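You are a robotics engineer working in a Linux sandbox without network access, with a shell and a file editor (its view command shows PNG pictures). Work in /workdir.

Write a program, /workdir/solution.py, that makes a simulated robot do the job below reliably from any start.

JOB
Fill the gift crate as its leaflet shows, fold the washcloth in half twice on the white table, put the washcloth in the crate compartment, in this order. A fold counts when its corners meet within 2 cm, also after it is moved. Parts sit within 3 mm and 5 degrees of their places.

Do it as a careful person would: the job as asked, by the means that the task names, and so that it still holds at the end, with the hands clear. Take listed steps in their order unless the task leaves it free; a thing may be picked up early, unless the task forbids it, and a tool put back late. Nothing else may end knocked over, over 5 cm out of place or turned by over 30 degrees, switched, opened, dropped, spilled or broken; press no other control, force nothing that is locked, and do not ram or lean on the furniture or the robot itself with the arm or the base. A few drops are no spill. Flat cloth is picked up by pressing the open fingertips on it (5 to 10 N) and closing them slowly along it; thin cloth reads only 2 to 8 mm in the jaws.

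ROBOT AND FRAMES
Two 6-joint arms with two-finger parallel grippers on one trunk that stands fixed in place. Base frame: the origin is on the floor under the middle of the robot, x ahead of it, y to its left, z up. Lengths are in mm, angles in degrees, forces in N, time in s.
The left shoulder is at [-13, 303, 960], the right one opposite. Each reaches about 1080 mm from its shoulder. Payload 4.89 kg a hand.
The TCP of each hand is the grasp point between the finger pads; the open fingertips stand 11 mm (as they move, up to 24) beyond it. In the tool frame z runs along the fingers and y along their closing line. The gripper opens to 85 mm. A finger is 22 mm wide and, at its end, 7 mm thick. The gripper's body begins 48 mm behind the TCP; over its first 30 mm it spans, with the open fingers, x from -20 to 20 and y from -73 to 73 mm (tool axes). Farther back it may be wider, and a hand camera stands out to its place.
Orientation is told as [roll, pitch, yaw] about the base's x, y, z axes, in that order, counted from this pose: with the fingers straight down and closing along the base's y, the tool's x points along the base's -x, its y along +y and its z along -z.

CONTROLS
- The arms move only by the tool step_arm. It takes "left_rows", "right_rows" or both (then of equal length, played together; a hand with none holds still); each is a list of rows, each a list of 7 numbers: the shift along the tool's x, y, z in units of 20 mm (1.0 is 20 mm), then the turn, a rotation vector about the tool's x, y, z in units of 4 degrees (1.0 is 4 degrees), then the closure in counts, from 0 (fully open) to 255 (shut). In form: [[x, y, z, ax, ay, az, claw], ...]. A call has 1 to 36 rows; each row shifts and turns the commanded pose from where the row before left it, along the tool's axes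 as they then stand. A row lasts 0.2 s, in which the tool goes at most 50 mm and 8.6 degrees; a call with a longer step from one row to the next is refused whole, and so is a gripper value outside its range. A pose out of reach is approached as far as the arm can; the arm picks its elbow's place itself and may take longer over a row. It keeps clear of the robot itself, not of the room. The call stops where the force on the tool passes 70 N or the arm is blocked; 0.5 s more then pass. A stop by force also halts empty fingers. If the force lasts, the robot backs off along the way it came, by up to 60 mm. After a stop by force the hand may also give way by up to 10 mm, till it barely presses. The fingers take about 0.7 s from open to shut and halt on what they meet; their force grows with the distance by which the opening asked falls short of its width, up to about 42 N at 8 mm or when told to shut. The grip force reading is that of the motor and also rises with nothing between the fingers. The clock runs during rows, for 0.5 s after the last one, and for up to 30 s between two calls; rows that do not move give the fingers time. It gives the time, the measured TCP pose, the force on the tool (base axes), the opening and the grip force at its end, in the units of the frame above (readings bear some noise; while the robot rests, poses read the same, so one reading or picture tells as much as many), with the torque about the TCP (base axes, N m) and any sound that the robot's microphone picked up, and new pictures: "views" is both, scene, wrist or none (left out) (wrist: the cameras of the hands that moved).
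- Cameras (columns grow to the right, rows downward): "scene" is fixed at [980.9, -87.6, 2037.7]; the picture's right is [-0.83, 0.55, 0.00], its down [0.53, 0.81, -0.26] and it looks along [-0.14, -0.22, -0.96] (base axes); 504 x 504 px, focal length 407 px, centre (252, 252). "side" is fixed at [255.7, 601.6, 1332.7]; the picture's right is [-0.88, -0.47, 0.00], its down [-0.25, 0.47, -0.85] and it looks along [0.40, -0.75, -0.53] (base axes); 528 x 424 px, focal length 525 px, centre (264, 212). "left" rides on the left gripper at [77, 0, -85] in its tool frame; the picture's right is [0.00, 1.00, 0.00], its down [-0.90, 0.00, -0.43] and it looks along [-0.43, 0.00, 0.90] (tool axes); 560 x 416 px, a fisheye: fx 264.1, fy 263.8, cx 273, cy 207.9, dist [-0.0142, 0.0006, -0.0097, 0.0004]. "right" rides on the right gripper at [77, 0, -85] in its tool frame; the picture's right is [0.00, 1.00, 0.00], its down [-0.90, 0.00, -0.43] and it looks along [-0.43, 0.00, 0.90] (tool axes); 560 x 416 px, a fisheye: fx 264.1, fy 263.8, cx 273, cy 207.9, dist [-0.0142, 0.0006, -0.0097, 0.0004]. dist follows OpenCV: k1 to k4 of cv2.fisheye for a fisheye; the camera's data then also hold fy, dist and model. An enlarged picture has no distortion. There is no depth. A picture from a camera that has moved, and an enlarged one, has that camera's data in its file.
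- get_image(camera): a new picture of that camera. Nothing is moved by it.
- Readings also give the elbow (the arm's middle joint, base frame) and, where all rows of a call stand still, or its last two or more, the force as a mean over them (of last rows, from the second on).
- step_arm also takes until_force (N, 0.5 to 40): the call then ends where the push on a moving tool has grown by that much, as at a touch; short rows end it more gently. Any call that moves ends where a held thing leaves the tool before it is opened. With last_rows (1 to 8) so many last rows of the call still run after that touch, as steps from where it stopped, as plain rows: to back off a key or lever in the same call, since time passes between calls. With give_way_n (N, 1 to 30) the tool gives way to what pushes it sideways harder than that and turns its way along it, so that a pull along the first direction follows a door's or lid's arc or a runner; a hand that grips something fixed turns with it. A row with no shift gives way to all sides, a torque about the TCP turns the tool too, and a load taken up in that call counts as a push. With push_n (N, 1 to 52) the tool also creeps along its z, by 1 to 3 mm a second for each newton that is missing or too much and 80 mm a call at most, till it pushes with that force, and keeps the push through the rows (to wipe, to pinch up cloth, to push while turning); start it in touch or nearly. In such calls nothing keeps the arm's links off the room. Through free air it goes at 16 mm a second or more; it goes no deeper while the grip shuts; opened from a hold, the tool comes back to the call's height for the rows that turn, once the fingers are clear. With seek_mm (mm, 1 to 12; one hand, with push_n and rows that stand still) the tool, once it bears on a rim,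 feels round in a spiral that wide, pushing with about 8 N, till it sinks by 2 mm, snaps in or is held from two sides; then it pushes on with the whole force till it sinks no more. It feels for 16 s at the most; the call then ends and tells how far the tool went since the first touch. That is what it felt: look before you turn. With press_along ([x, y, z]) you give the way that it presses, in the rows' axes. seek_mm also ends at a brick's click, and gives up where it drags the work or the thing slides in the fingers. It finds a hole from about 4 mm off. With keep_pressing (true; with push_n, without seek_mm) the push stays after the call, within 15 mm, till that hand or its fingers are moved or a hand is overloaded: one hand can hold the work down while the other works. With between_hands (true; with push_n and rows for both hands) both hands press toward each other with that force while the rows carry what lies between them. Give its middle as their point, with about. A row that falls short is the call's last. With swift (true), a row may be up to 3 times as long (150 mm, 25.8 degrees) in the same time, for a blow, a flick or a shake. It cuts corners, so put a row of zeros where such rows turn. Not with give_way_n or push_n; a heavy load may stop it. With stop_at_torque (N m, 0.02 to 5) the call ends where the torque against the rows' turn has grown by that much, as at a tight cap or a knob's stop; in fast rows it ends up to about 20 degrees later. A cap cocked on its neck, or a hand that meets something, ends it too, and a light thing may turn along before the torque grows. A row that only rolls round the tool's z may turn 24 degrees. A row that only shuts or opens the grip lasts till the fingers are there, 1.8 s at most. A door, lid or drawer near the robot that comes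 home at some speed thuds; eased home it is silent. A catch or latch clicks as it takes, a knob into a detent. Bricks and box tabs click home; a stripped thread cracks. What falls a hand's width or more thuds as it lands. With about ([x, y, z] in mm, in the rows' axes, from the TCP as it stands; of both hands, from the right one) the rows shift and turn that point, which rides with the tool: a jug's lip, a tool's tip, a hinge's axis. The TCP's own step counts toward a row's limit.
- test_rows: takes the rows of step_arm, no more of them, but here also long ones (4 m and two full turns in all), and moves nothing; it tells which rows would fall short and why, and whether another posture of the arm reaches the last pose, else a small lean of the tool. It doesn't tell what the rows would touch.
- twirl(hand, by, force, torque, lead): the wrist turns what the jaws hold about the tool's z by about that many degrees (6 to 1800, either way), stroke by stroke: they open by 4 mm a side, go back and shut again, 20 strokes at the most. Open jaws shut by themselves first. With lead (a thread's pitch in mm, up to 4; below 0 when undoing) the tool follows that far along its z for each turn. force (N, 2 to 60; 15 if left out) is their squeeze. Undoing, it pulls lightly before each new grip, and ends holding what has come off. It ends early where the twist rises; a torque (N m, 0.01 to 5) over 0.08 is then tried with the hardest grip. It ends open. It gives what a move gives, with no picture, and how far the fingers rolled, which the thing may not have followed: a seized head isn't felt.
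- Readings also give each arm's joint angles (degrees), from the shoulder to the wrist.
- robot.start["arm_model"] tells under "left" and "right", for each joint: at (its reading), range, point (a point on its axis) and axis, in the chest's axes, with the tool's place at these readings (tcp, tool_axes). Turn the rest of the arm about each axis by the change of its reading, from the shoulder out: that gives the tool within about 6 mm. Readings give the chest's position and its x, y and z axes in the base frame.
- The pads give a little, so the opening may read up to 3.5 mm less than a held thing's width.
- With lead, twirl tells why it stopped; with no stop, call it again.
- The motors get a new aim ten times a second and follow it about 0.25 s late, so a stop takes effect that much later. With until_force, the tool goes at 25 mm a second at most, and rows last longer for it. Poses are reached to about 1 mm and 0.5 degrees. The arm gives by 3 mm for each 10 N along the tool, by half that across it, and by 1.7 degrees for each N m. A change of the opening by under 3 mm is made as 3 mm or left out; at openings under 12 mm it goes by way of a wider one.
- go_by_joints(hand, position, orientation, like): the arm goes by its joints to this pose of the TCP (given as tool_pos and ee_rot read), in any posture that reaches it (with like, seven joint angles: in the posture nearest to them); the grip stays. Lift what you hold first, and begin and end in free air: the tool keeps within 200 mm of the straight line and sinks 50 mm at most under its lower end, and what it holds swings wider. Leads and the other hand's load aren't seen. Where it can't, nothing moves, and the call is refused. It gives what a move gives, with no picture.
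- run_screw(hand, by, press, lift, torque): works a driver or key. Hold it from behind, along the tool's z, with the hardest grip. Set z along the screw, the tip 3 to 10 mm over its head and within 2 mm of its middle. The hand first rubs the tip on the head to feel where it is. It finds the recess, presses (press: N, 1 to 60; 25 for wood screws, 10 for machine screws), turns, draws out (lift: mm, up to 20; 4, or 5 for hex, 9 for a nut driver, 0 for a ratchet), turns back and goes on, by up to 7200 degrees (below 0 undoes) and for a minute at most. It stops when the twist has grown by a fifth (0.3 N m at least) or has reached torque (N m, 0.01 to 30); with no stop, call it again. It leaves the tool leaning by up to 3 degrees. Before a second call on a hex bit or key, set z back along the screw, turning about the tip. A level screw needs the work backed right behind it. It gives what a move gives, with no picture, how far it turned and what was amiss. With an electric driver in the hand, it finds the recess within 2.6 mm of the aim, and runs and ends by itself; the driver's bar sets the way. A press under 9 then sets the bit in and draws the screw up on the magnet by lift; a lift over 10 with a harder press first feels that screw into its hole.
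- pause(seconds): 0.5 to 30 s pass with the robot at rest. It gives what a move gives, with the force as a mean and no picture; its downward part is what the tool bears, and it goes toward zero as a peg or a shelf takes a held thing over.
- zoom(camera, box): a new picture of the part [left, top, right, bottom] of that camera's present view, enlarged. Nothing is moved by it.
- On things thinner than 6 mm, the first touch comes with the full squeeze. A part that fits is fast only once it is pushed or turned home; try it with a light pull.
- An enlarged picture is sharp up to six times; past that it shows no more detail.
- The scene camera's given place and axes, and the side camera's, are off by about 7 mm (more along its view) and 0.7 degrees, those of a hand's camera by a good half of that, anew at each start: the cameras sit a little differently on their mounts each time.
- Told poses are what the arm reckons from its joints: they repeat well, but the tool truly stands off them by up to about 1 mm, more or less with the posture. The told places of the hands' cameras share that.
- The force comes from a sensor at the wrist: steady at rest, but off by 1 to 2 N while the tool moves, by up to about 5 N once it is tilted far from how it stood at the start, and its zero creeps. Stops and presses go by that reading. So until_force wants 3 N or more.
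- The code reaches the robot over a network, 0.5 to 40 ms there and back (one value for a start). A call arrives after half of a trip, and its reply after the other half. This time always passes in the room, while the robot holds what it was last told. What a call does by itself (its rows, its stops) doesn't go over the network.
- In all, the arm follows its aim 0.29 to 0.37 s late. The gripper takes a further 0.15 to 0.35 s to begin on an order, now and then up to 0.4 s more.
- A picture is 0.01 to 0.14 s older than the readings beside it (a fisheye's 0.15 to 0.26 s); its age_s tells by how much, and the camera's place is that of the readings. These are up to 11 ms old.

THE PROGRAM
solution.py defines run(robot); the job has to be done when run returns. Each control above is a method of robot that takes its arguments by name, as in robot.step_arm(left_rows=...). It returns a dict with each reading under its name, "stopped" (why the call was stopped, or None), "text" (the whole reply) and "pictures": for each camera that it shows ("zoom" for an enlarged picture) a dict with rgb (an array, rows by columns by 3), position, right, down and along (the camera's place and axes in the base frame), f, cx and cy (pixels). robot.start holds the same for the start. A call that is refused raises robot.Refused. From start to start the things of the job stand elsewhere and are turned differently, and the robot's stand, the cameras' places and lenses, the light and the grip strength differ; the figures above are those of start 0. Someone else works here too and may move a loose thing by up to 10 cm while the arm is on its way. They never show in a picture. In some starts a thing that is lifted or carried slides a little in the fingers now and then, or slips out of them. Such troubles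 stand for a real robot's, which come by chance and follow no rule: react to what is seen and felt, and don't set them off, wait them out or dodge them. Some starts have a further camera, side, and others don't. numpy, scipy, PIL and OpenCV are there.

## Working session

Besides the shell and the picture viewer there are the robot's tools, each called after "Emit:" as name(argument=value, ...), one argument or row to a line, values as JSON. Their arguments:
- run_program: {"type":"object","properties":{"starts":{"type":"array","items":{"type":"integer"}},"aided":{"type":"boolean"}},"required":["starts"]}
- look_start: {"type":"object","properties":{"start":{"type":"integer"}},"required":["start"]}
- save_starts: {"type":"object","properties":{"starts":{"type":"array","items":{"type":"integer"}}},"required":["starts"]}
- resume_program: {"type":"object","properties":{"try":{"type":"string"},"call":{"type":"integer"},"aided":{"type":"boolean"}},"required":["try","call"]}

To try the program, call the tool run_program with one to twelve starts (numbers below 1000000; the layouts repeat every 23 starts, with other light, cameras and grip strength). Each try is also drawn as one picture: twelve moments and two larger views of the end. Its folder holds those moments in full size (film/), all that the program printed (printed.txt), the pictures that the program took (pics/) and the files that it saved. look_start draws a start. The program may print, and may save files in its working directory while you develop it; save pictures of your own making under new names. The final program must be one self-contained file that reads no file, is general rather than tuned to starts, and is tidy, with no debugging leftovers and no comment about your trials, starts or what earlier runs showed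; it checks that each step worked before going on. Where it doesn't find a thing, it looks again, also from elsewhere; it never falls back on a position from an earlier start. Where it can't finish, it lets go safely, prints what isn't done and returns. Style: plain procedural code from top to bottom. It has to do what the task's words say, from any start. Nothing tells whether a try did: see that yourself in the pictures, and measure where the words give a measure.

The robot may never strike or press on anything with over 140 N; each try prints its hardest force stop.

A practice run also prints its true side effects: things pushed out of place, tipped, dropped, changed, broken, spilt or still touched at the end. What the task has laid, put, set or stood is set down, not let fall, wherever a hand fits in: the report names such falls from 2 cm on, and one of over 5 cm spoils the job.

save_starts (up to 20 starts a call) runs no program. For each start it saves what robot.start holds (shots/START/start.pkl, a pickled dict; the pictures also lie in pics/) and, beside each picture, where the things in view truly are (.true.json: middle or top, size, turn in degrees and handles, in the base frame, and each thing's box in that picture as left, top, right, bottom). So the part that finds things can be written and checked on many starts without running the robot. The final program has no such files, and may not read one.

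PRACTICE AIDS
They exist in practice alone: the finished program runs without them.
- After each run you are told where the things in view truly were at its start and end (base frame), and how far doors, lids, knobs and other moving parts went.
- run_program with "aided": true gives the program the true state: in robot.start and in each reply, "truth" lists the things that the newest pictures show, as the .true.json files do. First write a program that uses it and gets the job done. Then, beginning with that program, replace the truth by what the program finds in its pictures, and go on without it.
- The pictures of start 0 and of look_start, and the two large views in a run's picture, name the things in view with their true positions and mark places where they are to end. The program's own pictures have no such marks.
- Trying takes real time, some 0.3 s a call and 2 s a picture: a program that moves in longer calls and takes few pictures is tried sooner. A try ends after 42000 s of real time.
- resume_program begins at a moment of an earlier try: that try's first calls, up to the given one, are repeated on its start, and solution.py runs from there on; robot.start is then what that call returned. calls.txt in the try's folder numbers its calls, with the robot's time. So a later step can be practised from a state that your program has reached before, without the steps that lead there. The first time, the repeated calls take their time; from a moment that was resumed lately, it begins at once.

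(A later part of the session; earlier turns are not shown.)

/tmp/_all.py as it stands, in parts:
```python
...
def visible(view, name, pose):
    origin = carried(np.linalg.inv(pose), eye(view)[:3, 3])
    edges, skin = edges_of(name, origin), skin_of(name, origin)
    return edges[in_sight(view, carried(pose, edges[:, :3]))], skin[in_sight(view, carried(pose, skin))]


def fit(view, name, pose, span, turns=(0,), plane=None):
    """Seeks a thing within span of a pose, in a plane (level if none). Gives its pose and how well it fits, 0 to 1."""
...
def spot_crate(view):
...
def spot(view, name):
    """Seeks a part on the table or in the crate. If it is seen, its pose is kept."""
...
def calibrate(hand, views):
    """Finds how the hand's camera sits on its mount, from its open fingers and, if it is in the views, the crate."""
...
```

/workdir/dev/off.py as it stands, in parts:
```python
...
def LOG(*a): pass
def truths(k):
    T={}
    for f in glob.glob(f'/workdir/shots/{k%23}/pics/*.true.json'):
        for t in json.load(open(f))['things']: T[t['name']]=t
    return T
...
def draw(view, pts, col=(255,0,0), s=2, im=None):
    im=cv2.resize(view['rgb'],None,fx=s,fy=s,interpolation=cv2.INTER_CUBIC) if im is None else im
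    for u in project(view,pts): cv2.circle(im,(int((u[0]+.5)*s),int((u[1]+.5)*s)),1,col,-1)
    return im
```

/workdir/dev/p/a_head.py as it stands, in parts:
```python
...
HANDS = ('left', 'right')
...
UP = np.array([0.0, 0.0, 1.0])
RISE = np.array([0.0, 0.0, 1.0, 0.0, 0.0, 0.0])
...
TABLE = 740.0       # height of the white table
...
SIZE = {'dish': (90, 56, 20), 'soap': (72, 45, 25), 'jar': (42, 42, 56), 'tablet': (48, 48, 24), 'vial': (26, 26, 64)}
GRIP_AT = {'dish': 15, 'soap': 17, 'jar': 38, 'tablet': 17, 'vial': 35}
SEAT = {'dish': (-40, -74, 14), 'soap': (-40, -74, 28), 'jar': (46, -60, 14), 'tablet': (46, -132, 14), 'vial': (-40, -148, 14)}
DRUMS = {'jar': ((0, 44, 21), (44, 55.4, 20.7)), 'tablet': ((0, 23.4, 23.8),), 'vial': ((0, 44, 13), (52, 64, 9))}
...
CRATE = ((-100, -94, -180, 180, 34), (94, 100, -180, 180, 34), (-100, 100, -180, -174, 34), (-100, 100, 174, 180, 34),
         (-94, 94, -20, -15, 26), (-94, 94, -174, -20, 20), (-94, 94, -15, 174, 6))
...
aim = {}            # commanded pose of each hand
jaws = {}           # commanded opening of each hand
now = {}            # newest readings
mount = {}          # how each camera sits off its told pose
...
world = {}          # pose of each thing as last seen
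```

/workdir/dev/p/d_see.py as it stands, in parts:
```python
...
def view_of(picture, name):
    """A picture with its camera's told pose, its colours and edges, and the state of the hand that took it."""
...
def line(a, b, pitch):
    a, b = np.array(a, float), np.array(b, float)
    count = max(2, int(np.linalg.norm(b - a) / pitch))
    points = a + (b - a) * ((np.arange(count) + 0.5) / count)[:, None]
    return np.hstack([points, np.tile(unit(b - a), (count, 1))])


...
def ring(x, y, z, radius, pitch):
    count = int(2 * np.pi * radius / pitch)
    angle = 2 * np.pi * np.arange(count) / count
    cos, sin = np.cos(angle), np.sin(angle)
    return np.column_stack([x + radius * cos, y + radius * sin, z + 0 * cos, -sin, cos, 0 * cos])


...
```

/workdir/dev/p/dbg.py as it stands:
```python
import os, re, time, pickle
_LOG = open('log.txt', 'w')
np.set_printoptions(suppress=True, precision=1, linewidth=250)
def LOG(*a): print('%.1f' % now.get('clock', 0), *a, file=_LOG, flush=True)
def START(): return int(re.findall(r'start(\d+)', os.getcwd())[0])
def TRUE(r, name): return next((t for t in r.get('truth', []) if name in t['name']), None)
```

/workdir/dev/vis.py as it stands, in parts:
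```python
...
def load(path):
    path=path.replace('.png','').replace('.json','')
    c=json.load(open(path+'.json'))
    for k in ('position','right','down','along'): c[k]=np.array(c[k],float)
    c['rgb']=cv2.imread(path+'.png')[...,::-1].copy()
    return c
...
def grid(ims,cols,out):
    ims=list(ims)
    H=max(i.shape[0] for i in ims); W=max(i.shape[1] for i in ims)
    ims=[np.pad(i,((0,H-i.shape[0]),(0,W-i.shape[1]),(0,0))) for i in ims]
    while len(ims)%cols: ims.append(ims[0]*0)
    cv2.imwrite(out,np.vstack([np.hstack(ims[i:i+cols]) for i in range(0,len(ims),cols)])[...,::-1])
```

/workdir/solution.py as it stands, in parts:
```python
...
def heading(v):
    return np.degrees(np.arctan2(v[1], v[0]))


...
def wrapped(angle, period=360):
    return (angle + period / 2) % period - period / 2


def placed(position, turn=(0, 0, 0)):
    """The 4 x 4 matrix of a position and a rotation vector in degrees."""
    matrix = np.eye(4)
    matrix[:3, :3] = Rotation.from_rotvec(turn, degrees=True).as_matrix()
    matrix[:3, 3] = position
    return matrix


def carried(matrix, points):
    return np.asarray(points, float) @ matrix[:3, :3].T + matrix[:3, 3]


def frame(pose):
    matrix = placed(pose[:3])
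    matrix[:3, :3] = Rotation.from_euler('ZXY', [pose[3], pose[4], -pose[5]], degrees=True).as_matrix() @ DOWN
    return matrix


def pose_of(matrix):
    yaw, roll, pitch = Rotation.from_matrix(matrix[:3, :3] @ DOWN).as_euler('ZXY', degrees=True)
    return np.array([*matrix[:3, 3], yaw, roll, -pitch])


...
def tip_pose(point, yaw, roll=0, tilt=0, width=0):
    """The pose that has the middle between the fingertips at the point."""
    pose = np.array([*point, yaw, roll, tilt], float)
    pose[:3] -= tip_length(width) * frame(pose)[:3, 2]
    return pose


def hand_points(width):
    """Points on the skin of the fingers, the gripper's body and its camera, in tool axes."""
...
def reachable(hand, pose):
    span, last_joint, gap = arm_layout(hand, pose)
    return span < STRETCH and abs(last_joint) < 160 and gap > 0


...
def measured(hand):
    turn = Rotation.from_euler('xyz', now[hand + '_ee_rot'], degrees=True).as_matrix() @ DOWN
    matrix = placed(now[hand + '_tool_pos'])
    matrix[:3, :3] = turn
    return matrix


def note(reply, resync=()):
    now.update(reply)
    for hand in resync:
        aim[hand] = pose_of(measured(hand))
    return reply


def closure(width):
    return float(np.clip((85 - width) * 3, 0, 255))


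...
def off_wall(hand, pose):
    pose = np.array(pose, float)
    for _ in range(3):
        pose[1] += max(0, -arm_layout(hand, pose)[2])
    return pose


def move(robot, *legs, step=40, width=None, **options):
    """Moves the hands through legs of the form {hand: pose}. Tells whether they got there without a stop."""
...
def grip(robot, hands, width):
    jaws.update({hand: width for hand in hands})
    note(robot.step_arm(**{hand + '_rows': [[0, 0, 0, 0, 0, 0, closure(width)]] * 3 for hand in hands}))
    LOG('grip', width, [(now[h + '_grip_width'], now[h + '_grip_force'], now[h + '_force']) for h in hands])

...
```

```bash
cd /workdir/dev; cat > p/f_plan.py <<'E'

# ---------------------------------------------------------------- planning

def box_distance(points, middle, half, rounding=0.0):
    beyond = np.abs(points - middle) - half
    flat = np.linalg.norm(np.maximum(beyond[:, :2] + rounding, 0), axis=1) + np.minimum(beyond[:, :2].max(1) + rounding, 0) - rounding
    return np.where((flat > 0) & (beyond[:, 2] > 0), np.hypot(flat, beyond[:, 2]), np.maximum(flat, beyond[:, 2])).min()


def clearance(points, apart_from=None):
    """The least distance from the points to the table, the crate, the leaflet behind it and the parts."""
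    local = carried(np.linalg.inv(world['crate']), points)
    offset = points - world['crate'][:3, 3]
    gaps = [offset[:, 2].min(), (125 + 0.5 * offset[:, 2] - offset[:, 0]).min()]
    gaps += [box_distance(local, [(x0 + x1) / 2, (y0 + y1) / 2, 0], [(x1 - x0) / 2, (y1 - y0) / 2, top]) for x0, x1, y0, y1, top in CRATE]
    for name in SIZE:
        if name != apart_from and name in world:
            half = np.array(SIZE[name]) / 2
            gaps.append(box_distance(carried(np.linalg.inv(world[name]), points), half * UP, half, half[0] * (name in DRUMS)))
    return min(gaps)


def body_points(name):
    return np.array([(a, b, c) for a in (-0.5, 0, 0.5) for b in (-0.5, 0, 0.5) for c in (0, 1)]) * SIZE[name]


def grip_width(name, spin):
    return SIZE[name][1 if spin % 180 == 0 else 0]


def grasp(name, spin, tilt):
    """The tool's frame in the part's axes: turned by spin about the part's upright, and tilted about the closing line."""
    lean = np.radians(abs(tilt))
    beyond = np.clip((GRIP_AT[name] - 9 - 11 * np.sin(lean)) / np.cos(lean), 2, 13)
    matrix = frame(tip_pose(UP * GRIP_AT[name], spin, 0, tilt, grip_width(name, spin)))
    return matrix @ placed(UP * beyond)


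def room_for(name, tool, width):
    """How well the right hand fits at a place: its clearance, or below zero where it cannot go."""
    pose = pose_of(tool)
    if abs(pose[4]) > 4 or abs(pose[5]) > 50 or not reachable('right', pose) or not reachable('right', pose + 80 * RISE):
        return -1.0
    return min(clearance(carried(tool, hand_points(width)), name), 9) - 0.004 * abs(pose[3])


def best_grasp(name, goal):
    """The best way to take a part and set it at the goal: tool frame at the part, the part's goal, and the grip's width."""
    best = (-np.inf, None)
    families = [range(0, 360, 15)] if name in DRUMS else [(0, 180), (90, 270)] if name == 'soap' else [(0, 180)]
    for spins in families:
        width = grip_width(name, spins[0])
        for tilt in (0, 15, -15, 30, -30, 45, -45):
            take, spin = max((room_for(name, world[name] @ grasp(name, spin, tilt), min(width + 16, 85)), spin) for spin in spins)
            leave, other = max((room_for(name, goal @ grasp(name, spin, tilt), width + 7), spin) for spin in spins)
            score = take + leave - 0.1 * abs(tilt) - 0.1 * width
            if take > 2.5 and leave > 1 and score > best[0]:
                best = (score, (world[name] @ grasp(name, spin, tilt), other - spin, width), (spin, tilt, take, leave))
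    LOG('grasp', name, best[0], best[2:] )
    return best[1]


def seat_of(name):
    return world['crate'] @ placed(SEAT[name], (0, 0, 90))


def free_spot(name):
    """A place in front of the crate with the most room round it."""
    spots = [placed(world['crate'][:3, 3] + [-170, y, 0], (0, 0, 90)) for y in range(-60, 260, 20)]
    return max(spots, key=lambda spot: clearance(carried(spot, ring(0, 0, 0, 45, 10)[:, :3]) + 19 * UP, name) + clearance(carried(spot, [[0, 0, 60]]), name))


def travel_rise(name, held, start, end):
    """The lowest level over the table at which a held part clears everything between two of its poses."""
    points = np.vstack([carried(held, body_points(name)), hand_points(SIZE[name][1])])
    for level in range(30, 100, 6):
        lifted = [pose + RISE * (TABLE + level - carried(frame(pose) @ held, body_points(name))[:, 2].min()) for pose in (start, end)]
        way = [off_wall('right', lifted[0] + share * (lifted[1] - lifted[0])) for share in np.linspace(0, 1, 16)]
        if min(clearance(carried(frame(pose), points), name) for pose in way) > 10:
            break
    return lifted

E
cat > p/g_parts.py <<'E'

# ---------------------------------------------------------------- filling the crate

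def go_over(robot, hand, pose, level=885, **options):
    """Takes an empty hand to a pose by way of a level that clears everything on the table."""
    ends = [end + RISE * max(0, level - end[2]) for end in (aim[hand], np.array(pose, float))]
    legs = [leg for leg, last in zip(ends + [pose], [aim[hand]] + ends) if np.abs(leg - last).max() > 0.01]
    return move(robot, *[{hand: leg} for leg in legs or [pose]], step=45, **options)


def viewpoint(target, yaw, distance, tilt=0):
    """The pose from which a hand's camera has the target in the free part of its picture."""
    pose = np.array([0, 0, 0, yaw, 0, tilt], float)
    pose[:3] = target - carried(frame(pose), np.array([77, 0, -85]) + distance * np.array([-0.26, 0, 0.966]))
    return pose


def find_crate(robot):
    for lookout in (None, (700, -250), (760, -120), (640, -200)):
        if lookout:
            go_over(robot, 'right', np.array([*lookout, 1060, 0, 0, 10.0]), width=85)
        if spot_crate(look(robot, 'right' if lookout else 'scene')):
            return
    raise RuntimeError('the crate is not to be seen')


def survey(robot):
    """Finds the crate, calibrates the right hand's camera on it, and notes where the parts stand."""
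    for _ in range(3):
        find_crate(robot)
        middle = world['crate'][:3, 3]
        go_over(robot, 'right', viewpoint(middle + [-50, 0, 0], 0, 380, 5), width=85)
        views = [look(robot, 'right')]
        mount.pop('right', None)
        calibrate('right', views)
        if not spot_crate(views[0]):
            continue
        for yaw in (80, -80):
            go_over(robot, 'right', viewpoint(world['crate'][:3, 3] + [-35, -60, 20], yaw, 260))
            views.append(look(robot, 'right'))
        quality = calibrate('right', views[:1] + views)
        LOG('calibrated', quality, mount['right'][:3, 3], Rotation.from_matrix(mount['right'][:3, :3]).as_rotvec(degrees=True).round(2).tolist(), world['crate'][:2, 3], heading(world['crate'][:, 0]))
        if quality > 0.65:
            for name in SIZE:
                any(spot(view, name) for view in views)
            return
    raise RuntimeError('the crate cannot be measured')


def find_part(robot, name):
    for offset, yaw in (((-120, 0), 0), ((-100, -150), -60), ((-120, 230), 0), ((-60, -60), 70), ((-100, 120), -60)):
        go_over(robot, 'right', off_wall('right', viewpoint(world['crate'][:3, 3] + [*offset, 0], yaw, 300, 10)), width=85)
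        view = look(robot, 'right')
        if spot(view, name):
            return
    raise RuntimeError('the %s is not to be seen' % name)


def track_crate(robot, view):
    """Updates the crate's pose from a close picture, or seeks it anew if it is no longer there."""
    pose, quality = fit(view, 'crate', world['crate'], 4)
    LOG('track crate', pose[:2, 3], round(heading(pose[:, 0]), 2), 'q %.2f' % quality)
    if quality > 0.4:
        world['crate'] = pose
    return quality > 0.4


def approach(robot, name, goal):
    """Brings the open hand over a part and looks again, till the part is where the hand expects it. Gives the grasp."""
    for _ in range(6):
        if name not in world:
            find_part(robot, name)
        plan, place = best_grasp(name, goal), goal
        if plan is None:
            place = free_spot(name)
            plan = best_grasp(name, place)
        if plan is None:
            raise RuntimeError('the hand does not fit round the %s' % name)
        tool, spin, width = plan
        go_over(robot, 'right', pose_of(tool) + RISE * (SIZE[name][2] - GRIP_AT[name] + 40), width=min(width + 16, 85))
        view, expected = look(robot, 'right'), world.pop(name)
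        pose, quality = fit(view, name, expected, 14, (0,) if name in DRUMS else np.arange(-9, 10, 3))
        LOG('close', name, pose[:3, 3], round(heading(pose[:, 0]), 1), 'q %.2f' % quality, TR(name, pose))
        if quality > 0.45:
            world[name] = pose
            tool = pose @ np.linalg.inv(expected) @ tool
            if room_for(name, tool, min(width + 16, 85)) > 1.5:
                return tool, spin, width, place
        else:
            spot(view, name)
    raise RuntimeError('the %s cannot be made out from near' % name)


def take(robot, name, tool, width):
    """Grips the part. Gives its pose in tool axes, or None if the grip does not read right."""
    pose = pose_of(tool)
    move(robot, {'right': np.array([*pose[:2], aim['right'][2], *pose[3:]])})
    if move(robot, {'right': pose}, step=5, until_force=6):
        grip(robot, ['right'], width - 6)
        if -4.5 < now['right_grip_width'] - width < 2:
            held = np.linalg.inv(tool) @ world[name]
            held[1, 3] = 0
            return held
        grip(robot, ['right'], min(width + 16, 85))
    return None


def check_hold(view, name, held):
    """Measures how the part now sits between the fingers. Gives None if it is not there."""
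    tool = view['tool']
    pivot = tool @ placed(UP * 10, (90, 0, 0))
    pose, quality = fit(view, name, tool @ held, 12, np.arange(-16, 17, 4), pivot)
    new = np.linalg.inv(tool) @ pose
    LOG('hold', name, 'shift', new[:3, 3] - held[:3, 3], 'turn', Rotation.from_matrix(new[:3, :3] @ held[:3, :3].T).as_rotvec(degrees=True), 'q %.2f' % quality, TR(name, pose))
    return new if quality > 0.35 else None


def set_down(robot, name, held, goal):
    """Lowers the part to its goal till it bears. Tells whether it went all the way down."""
    pose = pose_of(goal @ np.linalg.inv(held))
    move(robot, {'right': np.array([*pose[:2], aim['right'][2], *pose[3:]])}, {'right': pose + 10 * RISE}, step=12)
    move(robot, {'right': pose - 3 * RISE}, step=1.5, until_force=4)
    above = now['right_tool_pos'][2] - pose[2]
    if above > 3:
        down = [float(value) for value in -measured('right')[2, :3]]
        rows = [[0, 0, 0, 0, 0, 0, closure(jaws['right'])]] * 4
        note(robot.step_arm(right_rows=rows, push_n=8, seek_mm=5, press_along=down), ['right'])
        LOG('SEEK', above, now['right_tool_pos'], now['stopped'])
        above = now['right_tool_pos'][2] - pose[2]
    LOG('set down', name, 'above %.1f' % above)
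    return above < 3


def shift_part(robot, name, target):
    """Takes the part once and sets it down: in its seat, or on a free spot if no one grip serves for both ends."""
    tool, spin, width, goal = approach(robot, name, target)
    held = take(robot, name, tool, width)
    if held is not None:
        turned = placed((0, 0, 0), (0, 0, spin))
        lifted, over = travel_rise(name, held, aim['right'], pose_of(goal @ turned @ np.linalg.inv(held)))
        move(robot, {'right': lifted}, {'right': over}, step=25)
        view = look(robot, 'right')
        held = check_hold(view, name, held) if now['right_grip_width'] > width - 4.6 else None
    if held is not None:
        if goal is target and track_crate(robot, view):
            goal = seat_of(name)
        set_down(robot, name, held, goal @ turned)
        world[name] = goal
    else:
        world.pop(name)
    grip(robot, ['right'], min(width + 7, 85))
    move(robot, {'right': aim['right'] + RISE * max(60, 850 - aim['right'][2])}, step=20)


def seated(robot, name):
    """Looks whether the part sits in its seat."""
    view = look(robot, 'right')
    track_crate(robot, view)
    seat = seat_of(name)
    pose, quality = fit(view, name, seat, 8, (0,) if name in DRUMS else np.arange(-6, 7, 3))
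    off, turn = np.linalg.norm(pose[:2, 3] - seat[:2, 3]), wrapped(heading(pose[:, 0]) - heading(seat[:, 0]))
    LOG('seated?', name, 'off %.1f turn %.1f q %.2f' % (off, turn, quality), TR(name, pose), 'true-seat', TR(name, seat))
    return quality > 0.4 and off < 2.5 and (name in DRUMS or abs(turn) < 3.5)


def put_part(robot, name):
    for _ in range(5):
        shift_part(robot, name, seat_of(name))
        if seated(robot, name):
            world[name] = seat_of(name)
            return
    raise RuntimeError('the %s does not go into its place' % name)

E
cat >> p/dbg.py <<'E'
_TN = {'dish': 'dish', 'soap': 'honey', 'jar': 'jar', 'tablet': 'tablet', 'vial': 'vial', 'crate': 'gift crate'}
def TR(name, pose):
    t = TRUE(now, _TN[name])
    if t is None: return ''
    c = pose[:3, 3] + pose[:3, 2] * SIZE[name][2] / 2
    return 'ERR %s %s tilt %s' % ((c - t['centre']).round(1), '' if name in DRUMS else round(wrapped(heading(pose[:, 0]) - t['yaw'], 180), 1), t.get('tilt'))
E
cat > p/dbg2.py <<'E'
_look = look
_n = [0]
def look(robot, name, *a, **k):
    v = _look(robot, name, *a, **k)
    _n[0] += 1
    os.makedirs('v', exist_ok=True)
    raw = {q: v[q] for q in v if q not in ('tones', 'hue', 'strength', 'tensor', 'rgb')}
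    raw['png'] = cv2.imencode('.png', v['rgb'])[1]
    pickle.dump((raw, {q: now[q] for q in now if q != 'pictures'}, dict(world), dict(mount), dict(white)), open('v/%03d.pkl' % _n[0], 'wb'))
    LOG('look', _n[0], name)
    return v
E
cat > x2.py <<'E'
def run(robot):
    note(robot.start, HANDS); jaws.update(left=85, right=85)
    go_over(robot, 'left', np.array([480, 220, 1080, 0, 0, 0.0]))
    try:
        survey(robot)
        for name in SIZE: put_part(robot, name)
    except RuntimeError as e:
        print('FAILED', e); LOG('FAILED', e)
E
cat > mk.sh <<'E'
#!/bin/bash
cd /workdir/dev; cat p/a_head.py p/dbg.py p/[b-y]_*.py p/dbg2.py $1 > ../solution.py; python3 -m py_compile ../solution.py; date
E
chmod +x mk.sh; ./mk.sh x2.py
cat >> off.py <<'E'
def TR(*a): return ''
def recall(run, n):
    raw, nw, w, m, wh = pickle.load(open(f'/workdir/runs/{run}/v/{n:03d}.pkl','rb'))
    for d,s in ((now,nw),(world,w),(mount,m),(white,wh)): d.clear(); d.update(s)
    raw=dict(raw); raw['rgb']=cv2.imdecode(raw.pop('png'),1)
    v=view_of(raw,raw['name']); return v
E
cat > /tmp/t.py <<'E'
exec(open('/workdir/dev/off.py').read())
import time
TN={'dish':'bamboo soap dish','soap':'honey soap','jar':'bath salts jar','tablet':'pink bath tablet','vial':'bath oil vial'}
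for k in range(12):
    world.clear(); T=truths(k); world['crate']=placed(np.array(T['white table']['top'])+[-105,-195,0])
    for n in SIZE: world[n]=placed([*T[TN[n]]['centre'][:2],740],(0,0,T[TN[n]]['yaw']))
    o=[]; t0=time.time()
    for n in SIZE:
        for goal,tag in ((seat_of(n),''),(free_spot(n),'*')):
            p=best_grasp(n,goal)
            if p: break
        if not p: o.append(n+' NONE'); continue
        held=np.linalg.inv(p[0])@world[n]; a=pose_of(p[0]); b=pose_of(goal@placed((0,0,0),(0,0,p[1]))@np.linalg.inv(held))
        l=travel_rise(n,held,a,b)
        o.append('%s%s %d>%d t%d w%d h%d'%(n,tag,a[3],b[3],a[5],p[2],l[0][2]-a[2])); world[n]=seat_of(n)
    print(k,' | '.join(o),'%.1f'%(time.time()-t0))
E
python3 /tmp/t.py
```

```text
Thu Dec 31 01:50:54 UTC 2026
0 dish -76>-90 t0 w56 h72 | soap -122>0 t30 w72 h47 | jar 4>0 t0 w42 h66 | tablet -41>15 t29 w48 h48 | vial 0>74 t0 w26 h66 0.8
1 dish -86>-90 t0 w56 h48 | soap -83>-90 t0 w45 h48 | jar -55>0 t29 w42 h47 | tablet -45>14 t29 w48 h48 | vial -2>74 t0 w26 h66 0.7
2 dish 65>-90 t0 w56 h48 | soap 54>-90 t0 w45 h47 | jar 0>0 t0 w42 h66 | tablet -29>-60 t14 w48 h78 | vial 54>90 t-14 w26 h48 0.7
3 dish -51>-90 t0 w56 h48 | soap -89>0 t0 w72 h66 | jar 4>0 t0 w42 h66 | tablet -80>-75 t29 w48 h48 | vial -30>-90 t15 w26 h48 0.7
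4 dish 88>-90 t0 w56 h48 | soap -61>-90 t0 w45 h48 | jar -53>0 t45 w42 h66 | tablet -43>-60 t15 w48 h60 | vial -4>-90 t15 w26 h48 0.6
5 dish 61>-90 t0 w56 h48 | soap -83>-90 t0 w45 h48 | jar 0>0 t14 w42 h65 | tablet -66>-75 t30 w48 h48 | vial 5>-90 t15 w26 h66 0.7
6 dish 1>-90 t0 w56 h48 | soap -26>-90 t0 w45 h48 | jar -54>0 t29 w42 h48 | tablet 58>90 t-29 w48 h48 | vial -26>-89 t14 w26 h48 0.6
7 dish -66>-90 t0 w56 h48 | soap -68>-90 t0 w45 h48 | jar -6>0 t0 w42 h48 | tablet -73>-75 t30 w48 h47 | vial -1>74 t0 w26 h48 0.7
8 dish -49>-90 t0 w56 h48 | soap -77>-90 t29 w45 h48 | jar -1>0 t0 w42 h66 | tablet 27>29 t0 w48 h66 | vial -4>74 t0 w26 h66 0.8
9 dish 62>-90 t0 w56 h48 | soap 56>-90 t0 w45 h48 | jar -58>0 t30 w42 h66 | tablet -82>-75 t30 w48 h48 | vial -42>-90 t14 w26 h48 0.6
10 dish 70>-90 t0 w56 h48 | soap 61>-90 t0 w45 h48 | jar 83>89 t-45 w42 h66 | tablet 57>59 t-15 w48 h54 | vial 1>74 t0 w26 h48 0.6
11 dish 59>-90 t0 w56 h48 | soap -5>0 t0 w72 h48 | jar 0>0 t0 w42 h66 | tablet -1>29 t0 w48 h65 | vial -67>-75 t30 w26 h48 0.7
```

Emit:
run_program(
  starts=[0,1,5,10],
  aided=true,
)

```text
start 0: the program ran to its end; ended at 47 s after 29 calls; force stops 0; side effects: none; picture: runs/010_start0/film.png
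truly, at the start (base frame, mm): bamboo soap dish middle [684.0, -185.0, 750.0], turned 104.0 degrees; honey soap middle [850.0, -731.0, 752.0], turned -32.0 degrees; bath salts jar middle [703.0, -341.0, 768.0], turned 4.0 degrees; pink bath tablet middle [732.0, -722.0, 752.0], turned -116.0 degrees; bath oil vial middle [708.0, -474.0, 772.0], turned 135.0 degrees; washcloth middle [859.0, -31.0, 758.0], its own corners [[918.0, 10.0, 743.0], [956.0, -85.0, 743.0], [727.0, -36.0, 743.0], [871.0, 104.0, 743.0]], 36% lying open; white table top [980.0, -272.0, 740.0], turned -90.0 degrees; crate compartment top [875.0, -388.0, 746.0], turned -90.0 degrees
truly, at the end (base frame, mm): bamboo soap dish middle [835.0, -542.0, 762.0], turned -90.0 degrees; honey soap middle [899.0, -744.0, 752.0], turned -33.0 degrees; bath salts jar middle [737.0, -496.0, 768.0], turned -113.0 degrees; pink bath tablet middle [732.0, -722.0, 752.0], turned -116.0 degrees; bath oil vial middle [707.0, -475.0, 772.0], turned 134.0 degrees; washcloth middle [859.0, -31.0, 758.0], its own corners [[918.0, 10.0, 743.0], [956.0, -85.0, 743.0], [727.0, -36.0, 743.0], [871.0, 104.0, 743.0]], 36% lying open; white table top [980.0, -272.0, 740.0], turned -90.0 degrees; crate compartment top [875.0, -388.0, 746.0], turned -90.0 degrees; gift crate middle [875.0, -467.0, 757.0], turned -90.0 degrees; batch card middle [790.0, 390.0, 890.0], turned -87.0 degrees
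FAILED the hand does not fit round the soap

start 1: the program ran to its end; ended at 185 s after 121 calls; force stops 0; side effects: none; picture: runs/010_start1/film.png
truly, at the start (base frame, mm): bamboo soap dish middle [736.0, -215.0, 750.0], turned -86.0 degrees; honey soap middle [703.0, -386.0, 752.0], turned -83.0 degrees; bath salts jar middle [862.0, -731.0, 768.0], turned 65.0 degrees; pink bath tablet middle [744.0, -728.0, 752.0], turned 180.0 degrees; bath oil vial middle [688.0, -492.0, 772.0], turned 118.0 degrees; washcloth middle [779.0, 17.0, 756.0], its own corners [[854.0, 31.0, 745.0], [850.0, -79.0, 743.0], [650.0, 73.0, 743.0], [846.0, 132.0, 744.0]], 39% lying open; white table top [980.0, -272.0, 740.0], turned -90.0 degrees; crate compartment top [875.0, -388.0, 746.0], turned -90.0 degrees; gift crate middle [875.0, -467.0, 757.0], turned -90.0 degrees
truly, at the end (base frame, mm): bamboo soap dish middle [830.0, -538.0, 762.0], turned -88.0 degrees; honey soap middle [831.0, -538.0, 778.0], turned -88.0 degrees; bath salts jar middle [916.0, -521.0, 780.0], turned 133.0 degrees; pink bath tablet middle [919.0, -593.0, 764.0], turned -57.0 degrees; bath oil vial middle [833.0, -613.0, 784.0], turned -167.0 degrees; washcloth middle [779.0, 17.0, 756.0], its own corners [[854.0, 31.0, 745.0], [850.0, -79.0, 743.0], [650.0, 73.0, 743.0], [846.0, 132.0, 744.0]], 39% lying open; white table top [980.0, -272.0, 740.0], turned -90.0 degrees; crate compartment top [866.0, -384.0, 746.0], turned -88.0 degrees; gift crate middle [869.0, -463.0, 757.0], turned -88.0 degrees; batch card middle [790.0, 390.0, 890.0], turned -87.0 degrees
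FAILED the hand does not fit round the vial

start 5: the program ran to its end; ended at 196 s after 122 calls; force stops 0; side effects: none; picture: runs/010_start5/film.png
truly, at the start (base frame, mm): bamboo soap dish middle [764.0, -178.0, 750.0], turned -118.0 degrees; honey soap middle [771.0, -320.0, 752.0], turned -83.0 degrees; bath salts jar middle [773.0, -431.0, 768.0], turned 150.0 degrees; pink bath tablet middle [834.0, -576.0, 752.0], turned -141.0 degrees; bath oil vial middle [705.0, -284.0, 772.0], turned 5.0 degrees; washcloth middle [844.0, 84.0, 757.0], its own corners [[926.0, 101.0, 743.0], [926.0, -1.0, 743.0], [718.0, 132.0, 743.0], [895.0, 196.0, 744.0]], 36% lying open; white table top [1030.0, -122.0, 740.0], turned -90.0 degrees; crate compartment top [925.0, -238.0, 746.0], turned -90.0 degrees; gift crate middle [925.0, -317.0, 757.0], turned -90.0 degrees
truly, at the end (base frame, mm): bamboo soap dish middle [885.0, -396.0, 762.0], turned 88.0 degrees; honey soap middle [885.0, -396.0, 778.0], turned -92.0 degrees; bath salts jar middle [971.0, -386.0, 780.0], turned 152.0 degrees; pink bath tablet middle [966.0, -457.0, 764.0], turned -150.0 degrees; bath oil vial middle [705.0, -284.0, 772.0], turned 5.0 degrees; washcloth middle [844.0, 84.0, 757.0], its own corners [[926.0, 101.0, 743.0], [926.0, -1.0, 743.0], [718.0, 132.0, 743.0], [895.0, 196.0, 744.0]], 36% lying open; white table top [1030.0, -122.0, 740.0], turned -90.0 degrees; crate compartment top [931.0, -244.0, 746.0], turned -93.0 degrees; gift crate middle [927.0, -323.0, 757.0], turned -93.0 degrees
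FAILED the vial cannot be made out from near

start 10: the program ran to its end; ended at 121 s after 74 calls; force stops 0; side effects: none; picture: runs/010_start10/film.png
truly, at the start (base frame, mm): bamboo soap dish middle [747.0, -120.0, 750.0], turned 70.0 degrees; honey soap middle [697.0, -323.0, 752.0], turned -118.0 degrees; bath salts jar middle [713.0, -663.0, 768.0], turned 114.0 degrees; pink bath tablet middle [681.0, -581.0, 752.0], turned -63.0 degrees; bath oil vial middle [711.0, -515.0, 772.0], turned -73.0 degrees; washcloth middle [888.0, 36.0, 758.0], its own corners [[974.0, 62.0, 747.0], [992.0, -8.0, 754.0], [752.0, 20.0, 744.0], [916.0, 152.0, 744.0]], 36% lying open; white table top [980.0, -172.0, 740.0], turned -90.0 degrees; crate compartment top [875.0, -288.0, 746.0], turned -90.0 degrees; batch card middle [790.0, 490.0, 890.0], turned -87.0 degrees
truly, at the end (base frame, mm): bamboo soap dish middle [835.0, -442.0, 762.0], turned 90.0 degrees; honey soap middle [834.0, -443.0, 778.0], turned -90.0 degrees; bath salts jar middle [713.0, -663.0, 768.0], turned 114.0 degrees; pink bath tablet middle [681.0, -581.0, 752.0], turned -63.0 degrees; bath oil vial middle [711.0, -515.0, 772.0], turned -73.0 degrees; washcloth middle [888.0, 36.0, 758.0], its own corners [[974.0, 62.0, 747.0], [992.0, -8.0, 754.0], [752.0, 20.0, 744.0], [916.0, 152.0, 744.0]], 36% lying open; white table top [980.0, -172.0, 740.0], turned -90.0 degrees; crate compartment top [875.0, -288.0, 746.0], turned -90.0 degrees; gift crate middle [875.0, -367.0, 757.0], turned -90.0 degrees
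FAILED the jar cannot be made out from near
```

```bash
cd /workdir/runs; grep -v "^[0-9.]* move.*None False$" 010_start0/log.txt | cut -c1-220; echo; grep -v "^[0-9.]* move.*None False$" 010_start5/log.txt | cut -c1-200 | head -90
```

```text
2.2 look 1 scene
2.2 crate scene [ 882.7 -472.5] -0.3954228118411396 [np.float64(0.7433414043583535), np.float64(0.4213075060532688)]
5.7 look 2 right
5.7 crate right [ 873.7 -467.6] 0.029270412825996118 [np.float64(0.8223350253807107), np.float64(0.4467005076142132)]
10.9 look 3 right
17.3 look 4 right
17.3 calibrated 0.946817785527463 [-2.   2.3 -3.9] [-0.6, 0.05, 0.2] [ 876.  -467.3] -0.03716563275066907
17.3 spot dish right [ 684.9 -184.4  740. ] 103.2 full 0.66 q 0.69
17.3 spot soap right [ 851.4 -733.2  740. ] 147.9 full 0.72 q 0.93
17.3 spot jar right [ 703.  -340.5  740. ] 171.4 full 0.11 q 0.38
17.3 spot tablet right [ 732.8 -721.7  740. ] 98.2 full 0.84 q 0.78
17.3 spot vial right [ 705.1 -471.5  740. ] 57.6 full 0.27 q 0.00
17.3 spot vial right [ 707.9 -473.5  740. ] 46.6 full 0.66 q 0.75
17.3 grasp dish 7.332792643964209 ((180, 0, np.float64(8.692643981433184), np.float64(4.240148662531025)),)
21.5 look 5 right
21.5 close dish [ 685.3 -185.8  740. ] 103.6 q 0.99 ERR [ 1.3 -0.8  0. ] -0.4 tilt 0
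28.2 grip 50 [(56.1, 24.9, [-0.7, 0.5, 0.1])]
34.1 look 6 right
34.1 hold dish shift [-0.4  0.  -0.1] turn [-0.  -0.2  0. ] q 0.47 ERR [ 0.6 -0.6  0.4] 0.0 tilt 0
34.1 track crate [ 875.9 -467.4] 0.05 q 0.74
39.2 set down dish above -2.0
40.9 grip 63 [(63.2, 0.0, [-0.2, 0.2, 0.1])]
42.4 look 7 right
42.4 track crate [ 875.8 -467.3] 0.02 q 0.83
42.4 seated? dish off 1.4 turn -0.4 q 0.93 ERR [ 1.5 -0.6  2. ] -0.3 tilt 0 true-seat ERR [0.8 0.6 2. ] 0.0 tilt 0
42.4 grasp soap 2.667296015213327 ((270, -30, np.float64(8.768564119838887), np.float64(4.098731895374439)),)
46.2 look 8 right
46.2 close soap [ 864.5 -722.6  740. ] 147.2 q 0.13 ERR [-34.5  21.4   0.5] 0.2 tilt 0
46.2 spot soap right [ 901.3 -744.   740. ] 147.0 full 0.53 q 0.81
46.2 grasp soap -inf ()
46.2 grasp soap -inf ()
46.2 FAILED the hand does not fit round the soap

1.4 look 1 scene
1.4 crate scene [ 921.6 -322.2] -0.35334552566889754 [np.float64(0.8450363196125908), np.float64(0.4116222760290557)]
3.1 look 2 right
3.1 crate right [ 924.3 -318.3] -0.028364876802402992 [np.float64(0.9423558897243107), np.float64(0.5388471177944862)]
7.3 look 3 right
13.6 look 4 right
13.6 calibrated 0.927860696517413 [-1.2  0.9  5.3] [-0.11, 0.33, -0.7] [ 924.6 -317.7] 0.5938577760886682
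13.6 spot dish right [ 765.7 -182.1  740. ] 62.9 full 0.67 q 0.69
13.6 spot soap right [ 771.3 -321.9  740. ] 98.2 full 0.66 q 0.96
13.6 spot jar right [ 773.7 -434.5  740. ] -160.9 full 0.17 q 0.60
13.6 spot tablet right [ 836.6 -578.2  740. ] 111.7 full 0.86 q 0.90
13.6 spot vial right [ 701.4 -283.4  740. ] -146.8 full 0.22 q 0.62
13.6 grasp dish 7.390748006624379 ((0, 0, np.float64(8.748372575520001), np.float64(4.242375431104377)),)
20.1 look 5 right
20.1 close dish [ 763.9 -178.4  740. ] 62.7 q 0.99 ERR [-0.1 -0.4  0. ] 0.7 tilt 0
26.7 grip 50 [(55.9, 16.2, [0.4, -0.1, 1.2])]
32.2 look 6 right
32.2 hold dish shift [-1.3 -0.  -1.4] turn [-0.  -0.3 -0. ] q 0.75 ERR [ 0.4 -1.   0.3] 0.4 tilt 0
32.2 track crate [ 924.6 -317.4] 0.72 q 0.73
37.1 set down dish above -1.4
38.7 grip 63 [(63.6, 0.0, [0.2, -0.1, 1.0])]
40.1 look 7 right
40.1 track crate [ 924.5 -317.4] 0.61 q 0.85
40.1 seated? dish off 0.4 turn -0.0 q 0.94 ERR [ 0.6 -0.5  2. ] 0.6 tilt 0 true-seat ERR [ 0.3 -0.9  2. ] 0.6 tilt 0
40.1 grasp soap 7.815962777608547 ((180, 0, np.float64(8.448519585130772), np.float64(3.8674431924777752)),)
43.0 look 8 right
43.0 close soap [ 770.9 -320.8  740. ] 98.1 q 0.82 ERR [-0.1 -0.8  0.5] 1.1 tilt 0
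49.7 grip 39 [(45.1, 16.5, [0.4, -0.1, 1.2])]
51.9 look 9 right
51.9 hold soap shift [-0.5  0.  -0.6] turn [-0.   0.5 -0. ] q 0.88 ERR [-0.2 -1.2  0.6] 0.5 tilt 0
51.9 track crate [ 924.3 -317.7] 0.66 q 0.76
56.4 set down soap above -1.4
58.0 grip 52 [(52.3, 0.1, [0.5, 0.1, 0.7])]
59.2 look 10 right
59.2 track crate [ 924.4 -317.4] 0.58 q 0.87
59.2 seated? soap off 0.6 turn 0.3 q 0.65 ERR [ 0.3 -0.2  2.5] 0.9 tilt 0 true-seat ERR [ 0.2 -0.8  2.5] 0.6 tilt 0
59.2 grasp jar 12.281139216033282 ((165, 15, np.float64(8.983469456446265), np.float64(8.997669759587016)),)
64.2 look 11 right
64.2 close jar [ 773.2 -431.8  740. ] -160.9 q 0.89 ERR [ 0.2 -0.8  0. ]  tilt 0
70.9 grip 36 [(42.0, 16.1, [-0.3, -0.1, 0.9])]
73.9 look 12 right
73.9 hold jar shift [-1.6  0.  -0.1] turn [-0.  -0.4 -0. ] q 0.64 ERR [ 1.5 -0.4  0.5]  tilt 0
73.9 track crate [ 923.9 -318.8] 0.76 q 0.73
78.5 move [('r', [967.3, -378.2, 796.8, 0.8, 0.0, 14.6], [966.6, -378.9, 804.9], [0.0, 0.2, 1.4], 42.0)] stopped in row 7 (right hand): the force on the tool changed by as much as was asked; the comma
86.5 SEEK 5.054940548237482 [963.1, -375.9, 797.9] stopped in row 4 (right hand): it sank and bears again, or is held from two sides; the commanded pose is now the measured one
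86.5 set down jar above -1.9
87.9 grip 49 [(49.2, 0.0, [0.2, -0.5, 0.6])]
89.1 look 13 right
89.1 track crate [ 921.5 -318.4] 0.86 q 0.47
89.1 seated? jar off 5.4 turn -0.0 q 0.54 ERR [-0.  -1.5  2. ]  tilt 0 true-seat ERR [ 5.4 -1.7  2. ]  tilt 0
89.1 grasp jar 12.293515178303661 ((270, 15, np.float64(8.996953451859204), np.float64(8.996561726444455)),)
91.4 look 14 right
91.4 close jar [ 963.  -377.8  754. ] 90.8 q 0.50 ERR [-0.  -1.8  2. ]  tilt 0
98.7 grip 36 [(41.5, 15.9, [-0.2, -0.6, 0.8])]
99.7 look 15 right
99.7 hold jar shift [-1.7 -0.   2.2] turn [-0.  -0.3 -0. ] q 0.70 ERR [1.  0.4 0.1]  tilt 0
99.7 track crate [ 915.8 -318.4] 0.92 q 0.63
103.7 move [('r', [958.6, -377.7, 799.1, 0.9, 0.0, 14.7], [958.7, -377.1, 806.2], [1.3, 0.5, 0.4], 41.5)] stopped in row 7 (right hand): the force on the tool changed by as much as was asked; the comm
121.5 SEEK 4.114692411799979 [963.2, -379.4, 797.9] None
121.5 set down jar above -4.2
123.5 grip 49 [(48.7, 0.1, [0.2, 0.1, 0.5])]
124.7 look 16 right
124.7 track crate [ 918.  -319.2] -0.1 q 0.45
124.7 seated? jar off 1.3 turn -0.0 q 0.59 ERR [ 0.1 -0.7  2. ]  tilt 0 true-seat ERR [-1.1 -0.3  2. ]  tilt 0
124.7 grasp tablet 4.687402302713238 ((180, 30, np.float64(8.72691288149372), np.float64(3.7604894212195186)),)
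129.2 look 17 right
129.2 close tablet [ 834.  -576.5  740. ] 111.7 q 0.68 ERR [-0.  -0.5  0. ]  tilt 0
135.3 grip 42 [(46.8, 18.1, [0.3, -0.4, 1.2])]
137.9 look 18 right
137.9 hold tablet shift [-0.8  0.  -4.5] turn [-0.   1.5  0. ] q 0.80 ERR [ 0.6 -0.9  1. ]  tilt 0
137.9 track crate [ 918.3 -319.2] 0.11 q 0.36
141.9 move [('r', [961.7, -443.6, 778.9, -75.1, 0.0, 31.5], [961.1, -445.9, 786.3], [0.8, 0.5, 1.2], 46.8)] stopped in row 5 (right hand): the force on the tool changed by as much as was asked; the co
159.1 SEEK 4.391913972500106 [964.3, -450.0, 783.2] None
159.1 set down tablet above 1.3
161.1 grip 55 [(55.7, 0.1, [0.0, 0.4, 1.2])]
162.5 look 19 right
162.5 track crate [ 923.9 -324.5] -1.44 q 0.54
162.5 seated? tablet off 2.0 turn 0.0 q 0.70 ERR [-0.4  1.1  2. ]  tilt 0 true-seat ERR [ 0.6 -0.7  2. ]  tilt 0
162.5 grasp vial 13.53301828193439 ((150, -15, np.float64(8.987254137361484), np.float64(8.645764144572908)),)
167.5 look 20 right
167.5 close vial [ 712.9 -283.5  740. ] -146.8 q 0.21 ERR [7.9 0.5 0. ]  tilt 0
167.5 spot vial right [ 711.9 -282.8  740. ] 86.5 full 0.48 q 0.34
170.2 look 21 right
170.2 spot vial right [ 707.3 -280.4  740. ] 138.4 full 0.40 q 0.48
170.2 grasp vial 13.532084256655237 ((225, -15, np.float64(8.986320112082328), np.float64(8.645764144572908)),)
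173.1 look 22 right
173.1 close vial [ 712.6 -284.2  740. ] 138.4 q 0.23 ERR [ 7.6 -0.2  0. ]  tilt 0
173.1 spot vial right [ 711.6 -283.7  740. ] 88.2 full 0.43 q 0.22
175.8 look 23 right
175.8 spot vial right [ 708.1 -281.1  740. ] 136.8 full 0.36 q 0.45
```

```bash
cd /workdir/runs; grep -E "close|hold|seated|SEEK|calibrated" 010_start1/log.txt | cut -c1-170;  grep -E "close|hold|seated|SEEK|calibrated|spot j" 010_start10/log.txt | cut -c1-170 | head -16; cat > /tmp/t.py <<'E'
exec(open('/workdir/dev/off.py').read())
TN={'dish':'bamboo soap dish','soap':'honey soap','jar':'bath salts jar','tablet':'pink bath tablet','vial':'bath oil vial'}
ims=[]
for run,i,n in (('010_start5',20,'vial'),('010_start10',11,'jar'),('010_start5',12,'jar'),('010_start5',18,'tablet'),('010_start0',6,'dish'),('010_start5',9,'soap')):
    v=recall(run,i); t=TRUE=[t for t in now['truth'] if t['name']==TN[n]]
    im=None
    if t:
        t=t[0]; P=placed(np.array(t['centre'])-[0,0,SIZE[n][2]/2],(0,0,t['yaw'])); im=draw(v,carried(P,visible(v,n,P)[0][:,:3]),s=1.6)
    im=draw(v,carried(world['crate'],visible(v,'crate',world['crate'])[0][:,:3]),(0,0,255),s=1.6,im=im); ims.append(im[:600,130:760])
grid(ims,3,'/tmp/a.png')
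E
python3 /tmp/t.py
```

```text
14.7 calibrated 0.9214046822742475 [ 1.1  0.3 -0.5] [0.08, -0.01, -0.69] [ 874.1 -466.9] 0.11772274979006926
18.6 close dish [ 719.5 -229.   740. ] 84.3 q 0.05 ERR [10.5 40.   0. ] -9.7 tilt 0
21.7 close dish [ 708.1 -269.5  740. ] 93.9 q 0.97 ERR [-0.9 -0.5  0. ] -0.1 tilt 0
31.9 hold dish shift [-0.6  0.   1.1] turn [-0. -1.  0.] q 0.76 ERR [-0.5 -1.  -0.7] 0.0 tilt 0
39.7 seated? dish off 1.7 turn -0.1 q 0.89 ERR [-0.   0.5  2. ] 0.0 tilt 0 true-seat ERR [ 0.5 -1.1  2. ] 0.2 tilt 0
43.0 close soap [ 702.1 -386.2  740. ] 97.3 q 0.82 ERR [-0.9 -0.2  0.5] 0.3 tilt 0
52.8 hold soap shift [-0.6  0.  -0.8] turn [-0. -0.  0.] q 0.95 ERR [-0.   0.1  1.3] -0.2 tilt 0
60.2 seated? soap off 0.5 turn -0.0 q 0.72 ERR [0.3 0.4 2.5] 0.1 tilt 0 true-seat ERR [ 0.2 -0.1  2.5] 0.2 tilt 0
63.6 close jar [ 862.4 -732.3  740. ] 104.1 q 0.77 ERR [ 0.4 -1.3  0. ]  tilt 0
73.2 hold jar shift [0.5 0.  1.9] turn [-0.  -1.4  0. ] q 0.63 ERR [0.7 0.6 0.8]  tilt 0
80.8 seated? jar off 0.8 turn 0.0 q 0.48 ERR [-1.5 -0.1  2. ]  tilt 0 true-seat ERR [-0.8 -0.1  2. ]  tilt 0
84.4 close tablet [ 742.8 -727.1  740. ] 94.6 q 0.71 ERR [-1.2  0.9  0. ]  tilt 0
93.6 hold tablet shift [-2.4  0.   4.5] turn [-0. -1.  0.] q 0.59 ERR [ 1.6  0.9 -0.8]  tilt 0
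101.2 seated? tablet off 3.4 turn -0.0 q 0.41 ERR [ 4.5  0.2 -2. ]  tilt 11 true-seat ERR [ 1.1  0.6 -2. ]  tilt 11
105.7 close tablet [ 918.5 -600.1  754. ] 90.2 q 0.50 ERR [ 0.5 -1.1 -2. ]  tilt 11
113.8 hold tablet shift [-0.2  0.  -1.6] turn [ -0.  -15.9   0. ] q 0.43 ERR [-2.   0.9 -0.8]  tilt 10
137.7 SEEK 7.645690418931395 [917.7, -597.3, 782.7] None
140.7 seated? tablet off 2.5 turn -0.0 q 0.48 ERR [-0.1  0.2 -3. ]  tilt 12 true-seat ERR [ 2.  -1.2 -3. ]  tilt 12
143.3 close tablet [ 915.2 -594.   754. ] 90.1 q 0.45 ERR [ 0.2  1.  -3. ]  tilt 12
152.1 hold tablet shift [-9.8  0.   5.6] turn [-0.   3.9 -0. ] q 0.71 ERR [-0.3  0.1  0.4]  tilt 11
161.4 seated? tablet off 0.8 turn 0.0 q 0.79 ERR [-1.5  0.2  2. ]  tilt 0 true-seat ERR [-0.7  0.3  2. ]  tilt 0
165.1 close vial [ 688.6 -491.3  740. ] 165.5 q 0.65 ERR [0.6 0.7 0. ]  tilt 0
176.1 hold vial shift [-3.1 -0.   4.7] turn [ 0.   0.2 -0. ] q 0.30 ERR [ 1.4  3.5 -2.1]  tilt 1
180.0 seated? vial off 0.9 turn -0.0 q 0.31 ERR [-0.3  0.6  2. ]  tilt 0 true-seat ERR [0.2 1.3 2. ]  tilt 0
17.8 calibrated 0.9514066496163683 [-0.2  2.1 -0.8] [0.2, 0.37, 0.16] [ 874.7 -366. ] -0.17831823366029273
17.8 spot jar right [ 712.9 -662.8  740. ] 97.0 full 0.34 q 0.85
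24.6 close dish [ 747.  -118.5  740. ] 69.6 q 1.00 ERR [0.  1.5 0. ] -0.4 tilt 0
35.7 hold dish shift [-1.2 -0.  -1.3] turn [-0.  -0.9  0. ] q 0.67 ERR [-0.7  1.5 -0.8] -0.3 tilt 0
44.1 seated? dish off 2.0 turn -0.2 q 0.91 ERR [-0.3  0.   2. ] -0.3 tilt 0 true-seat ERR [-0.4  2.   2. ] -0.1 tilt 0
47.6 close soap [ 696.8 -321.6  740. ] 61.9 q 0.66 ERR [-0.2  1.4  0.5] -0.1 tilt 0
57.7 hold soap shift [-2.2  0.  -1.7] turn [ 0.  -8.3  0. ] q 0.57 ERR [-0.2  1.2 -0.1] -0.4 tilt 0
65.0 seated? soap off 2.2 turn -0.1 q 0.85 ERR [0.6 0.9 2.5] -0.2 tilt 0 true-seat ERR [0.6 3.1 2.5] -0.1 tilt 0
68.6 close jar [ 713.6 -661.5  740. ] 97.0 q 0.00 ERR [0.6 1.5 0. ]  tilt 0
73.6 spot jar right [ 712.4 -663.1  740. ] -172.2 full 0.46 q 0.78
78.8 close jar [ 713.5 -661.5  740. ] -172.1 q 0.00 ERR [0.5 1.5 0. ]  tilt 0
83.9 spot jar right [ 712.4 -662.8  740. ] -170.7 full 0.46 q 0.74
89.1 close jar [ 713.9 -663.1  740. ] -170.7 q 0.00 ERR [ 0.9 -0.1  0. ]  tilt 0
94.1 spot jar right [ 712.2 -662.6  740. ] -170.4 full 0.46 q 0.80
99.4 close jar [ 713.4 -661.6  740. ] -170.4 q 0.00 ERR [0.4 1.4 0. ]  tilt 0
104.4 spot jar right [ 712.5 -663.   740. ] -170.1 full 0.46 q 0.73
```

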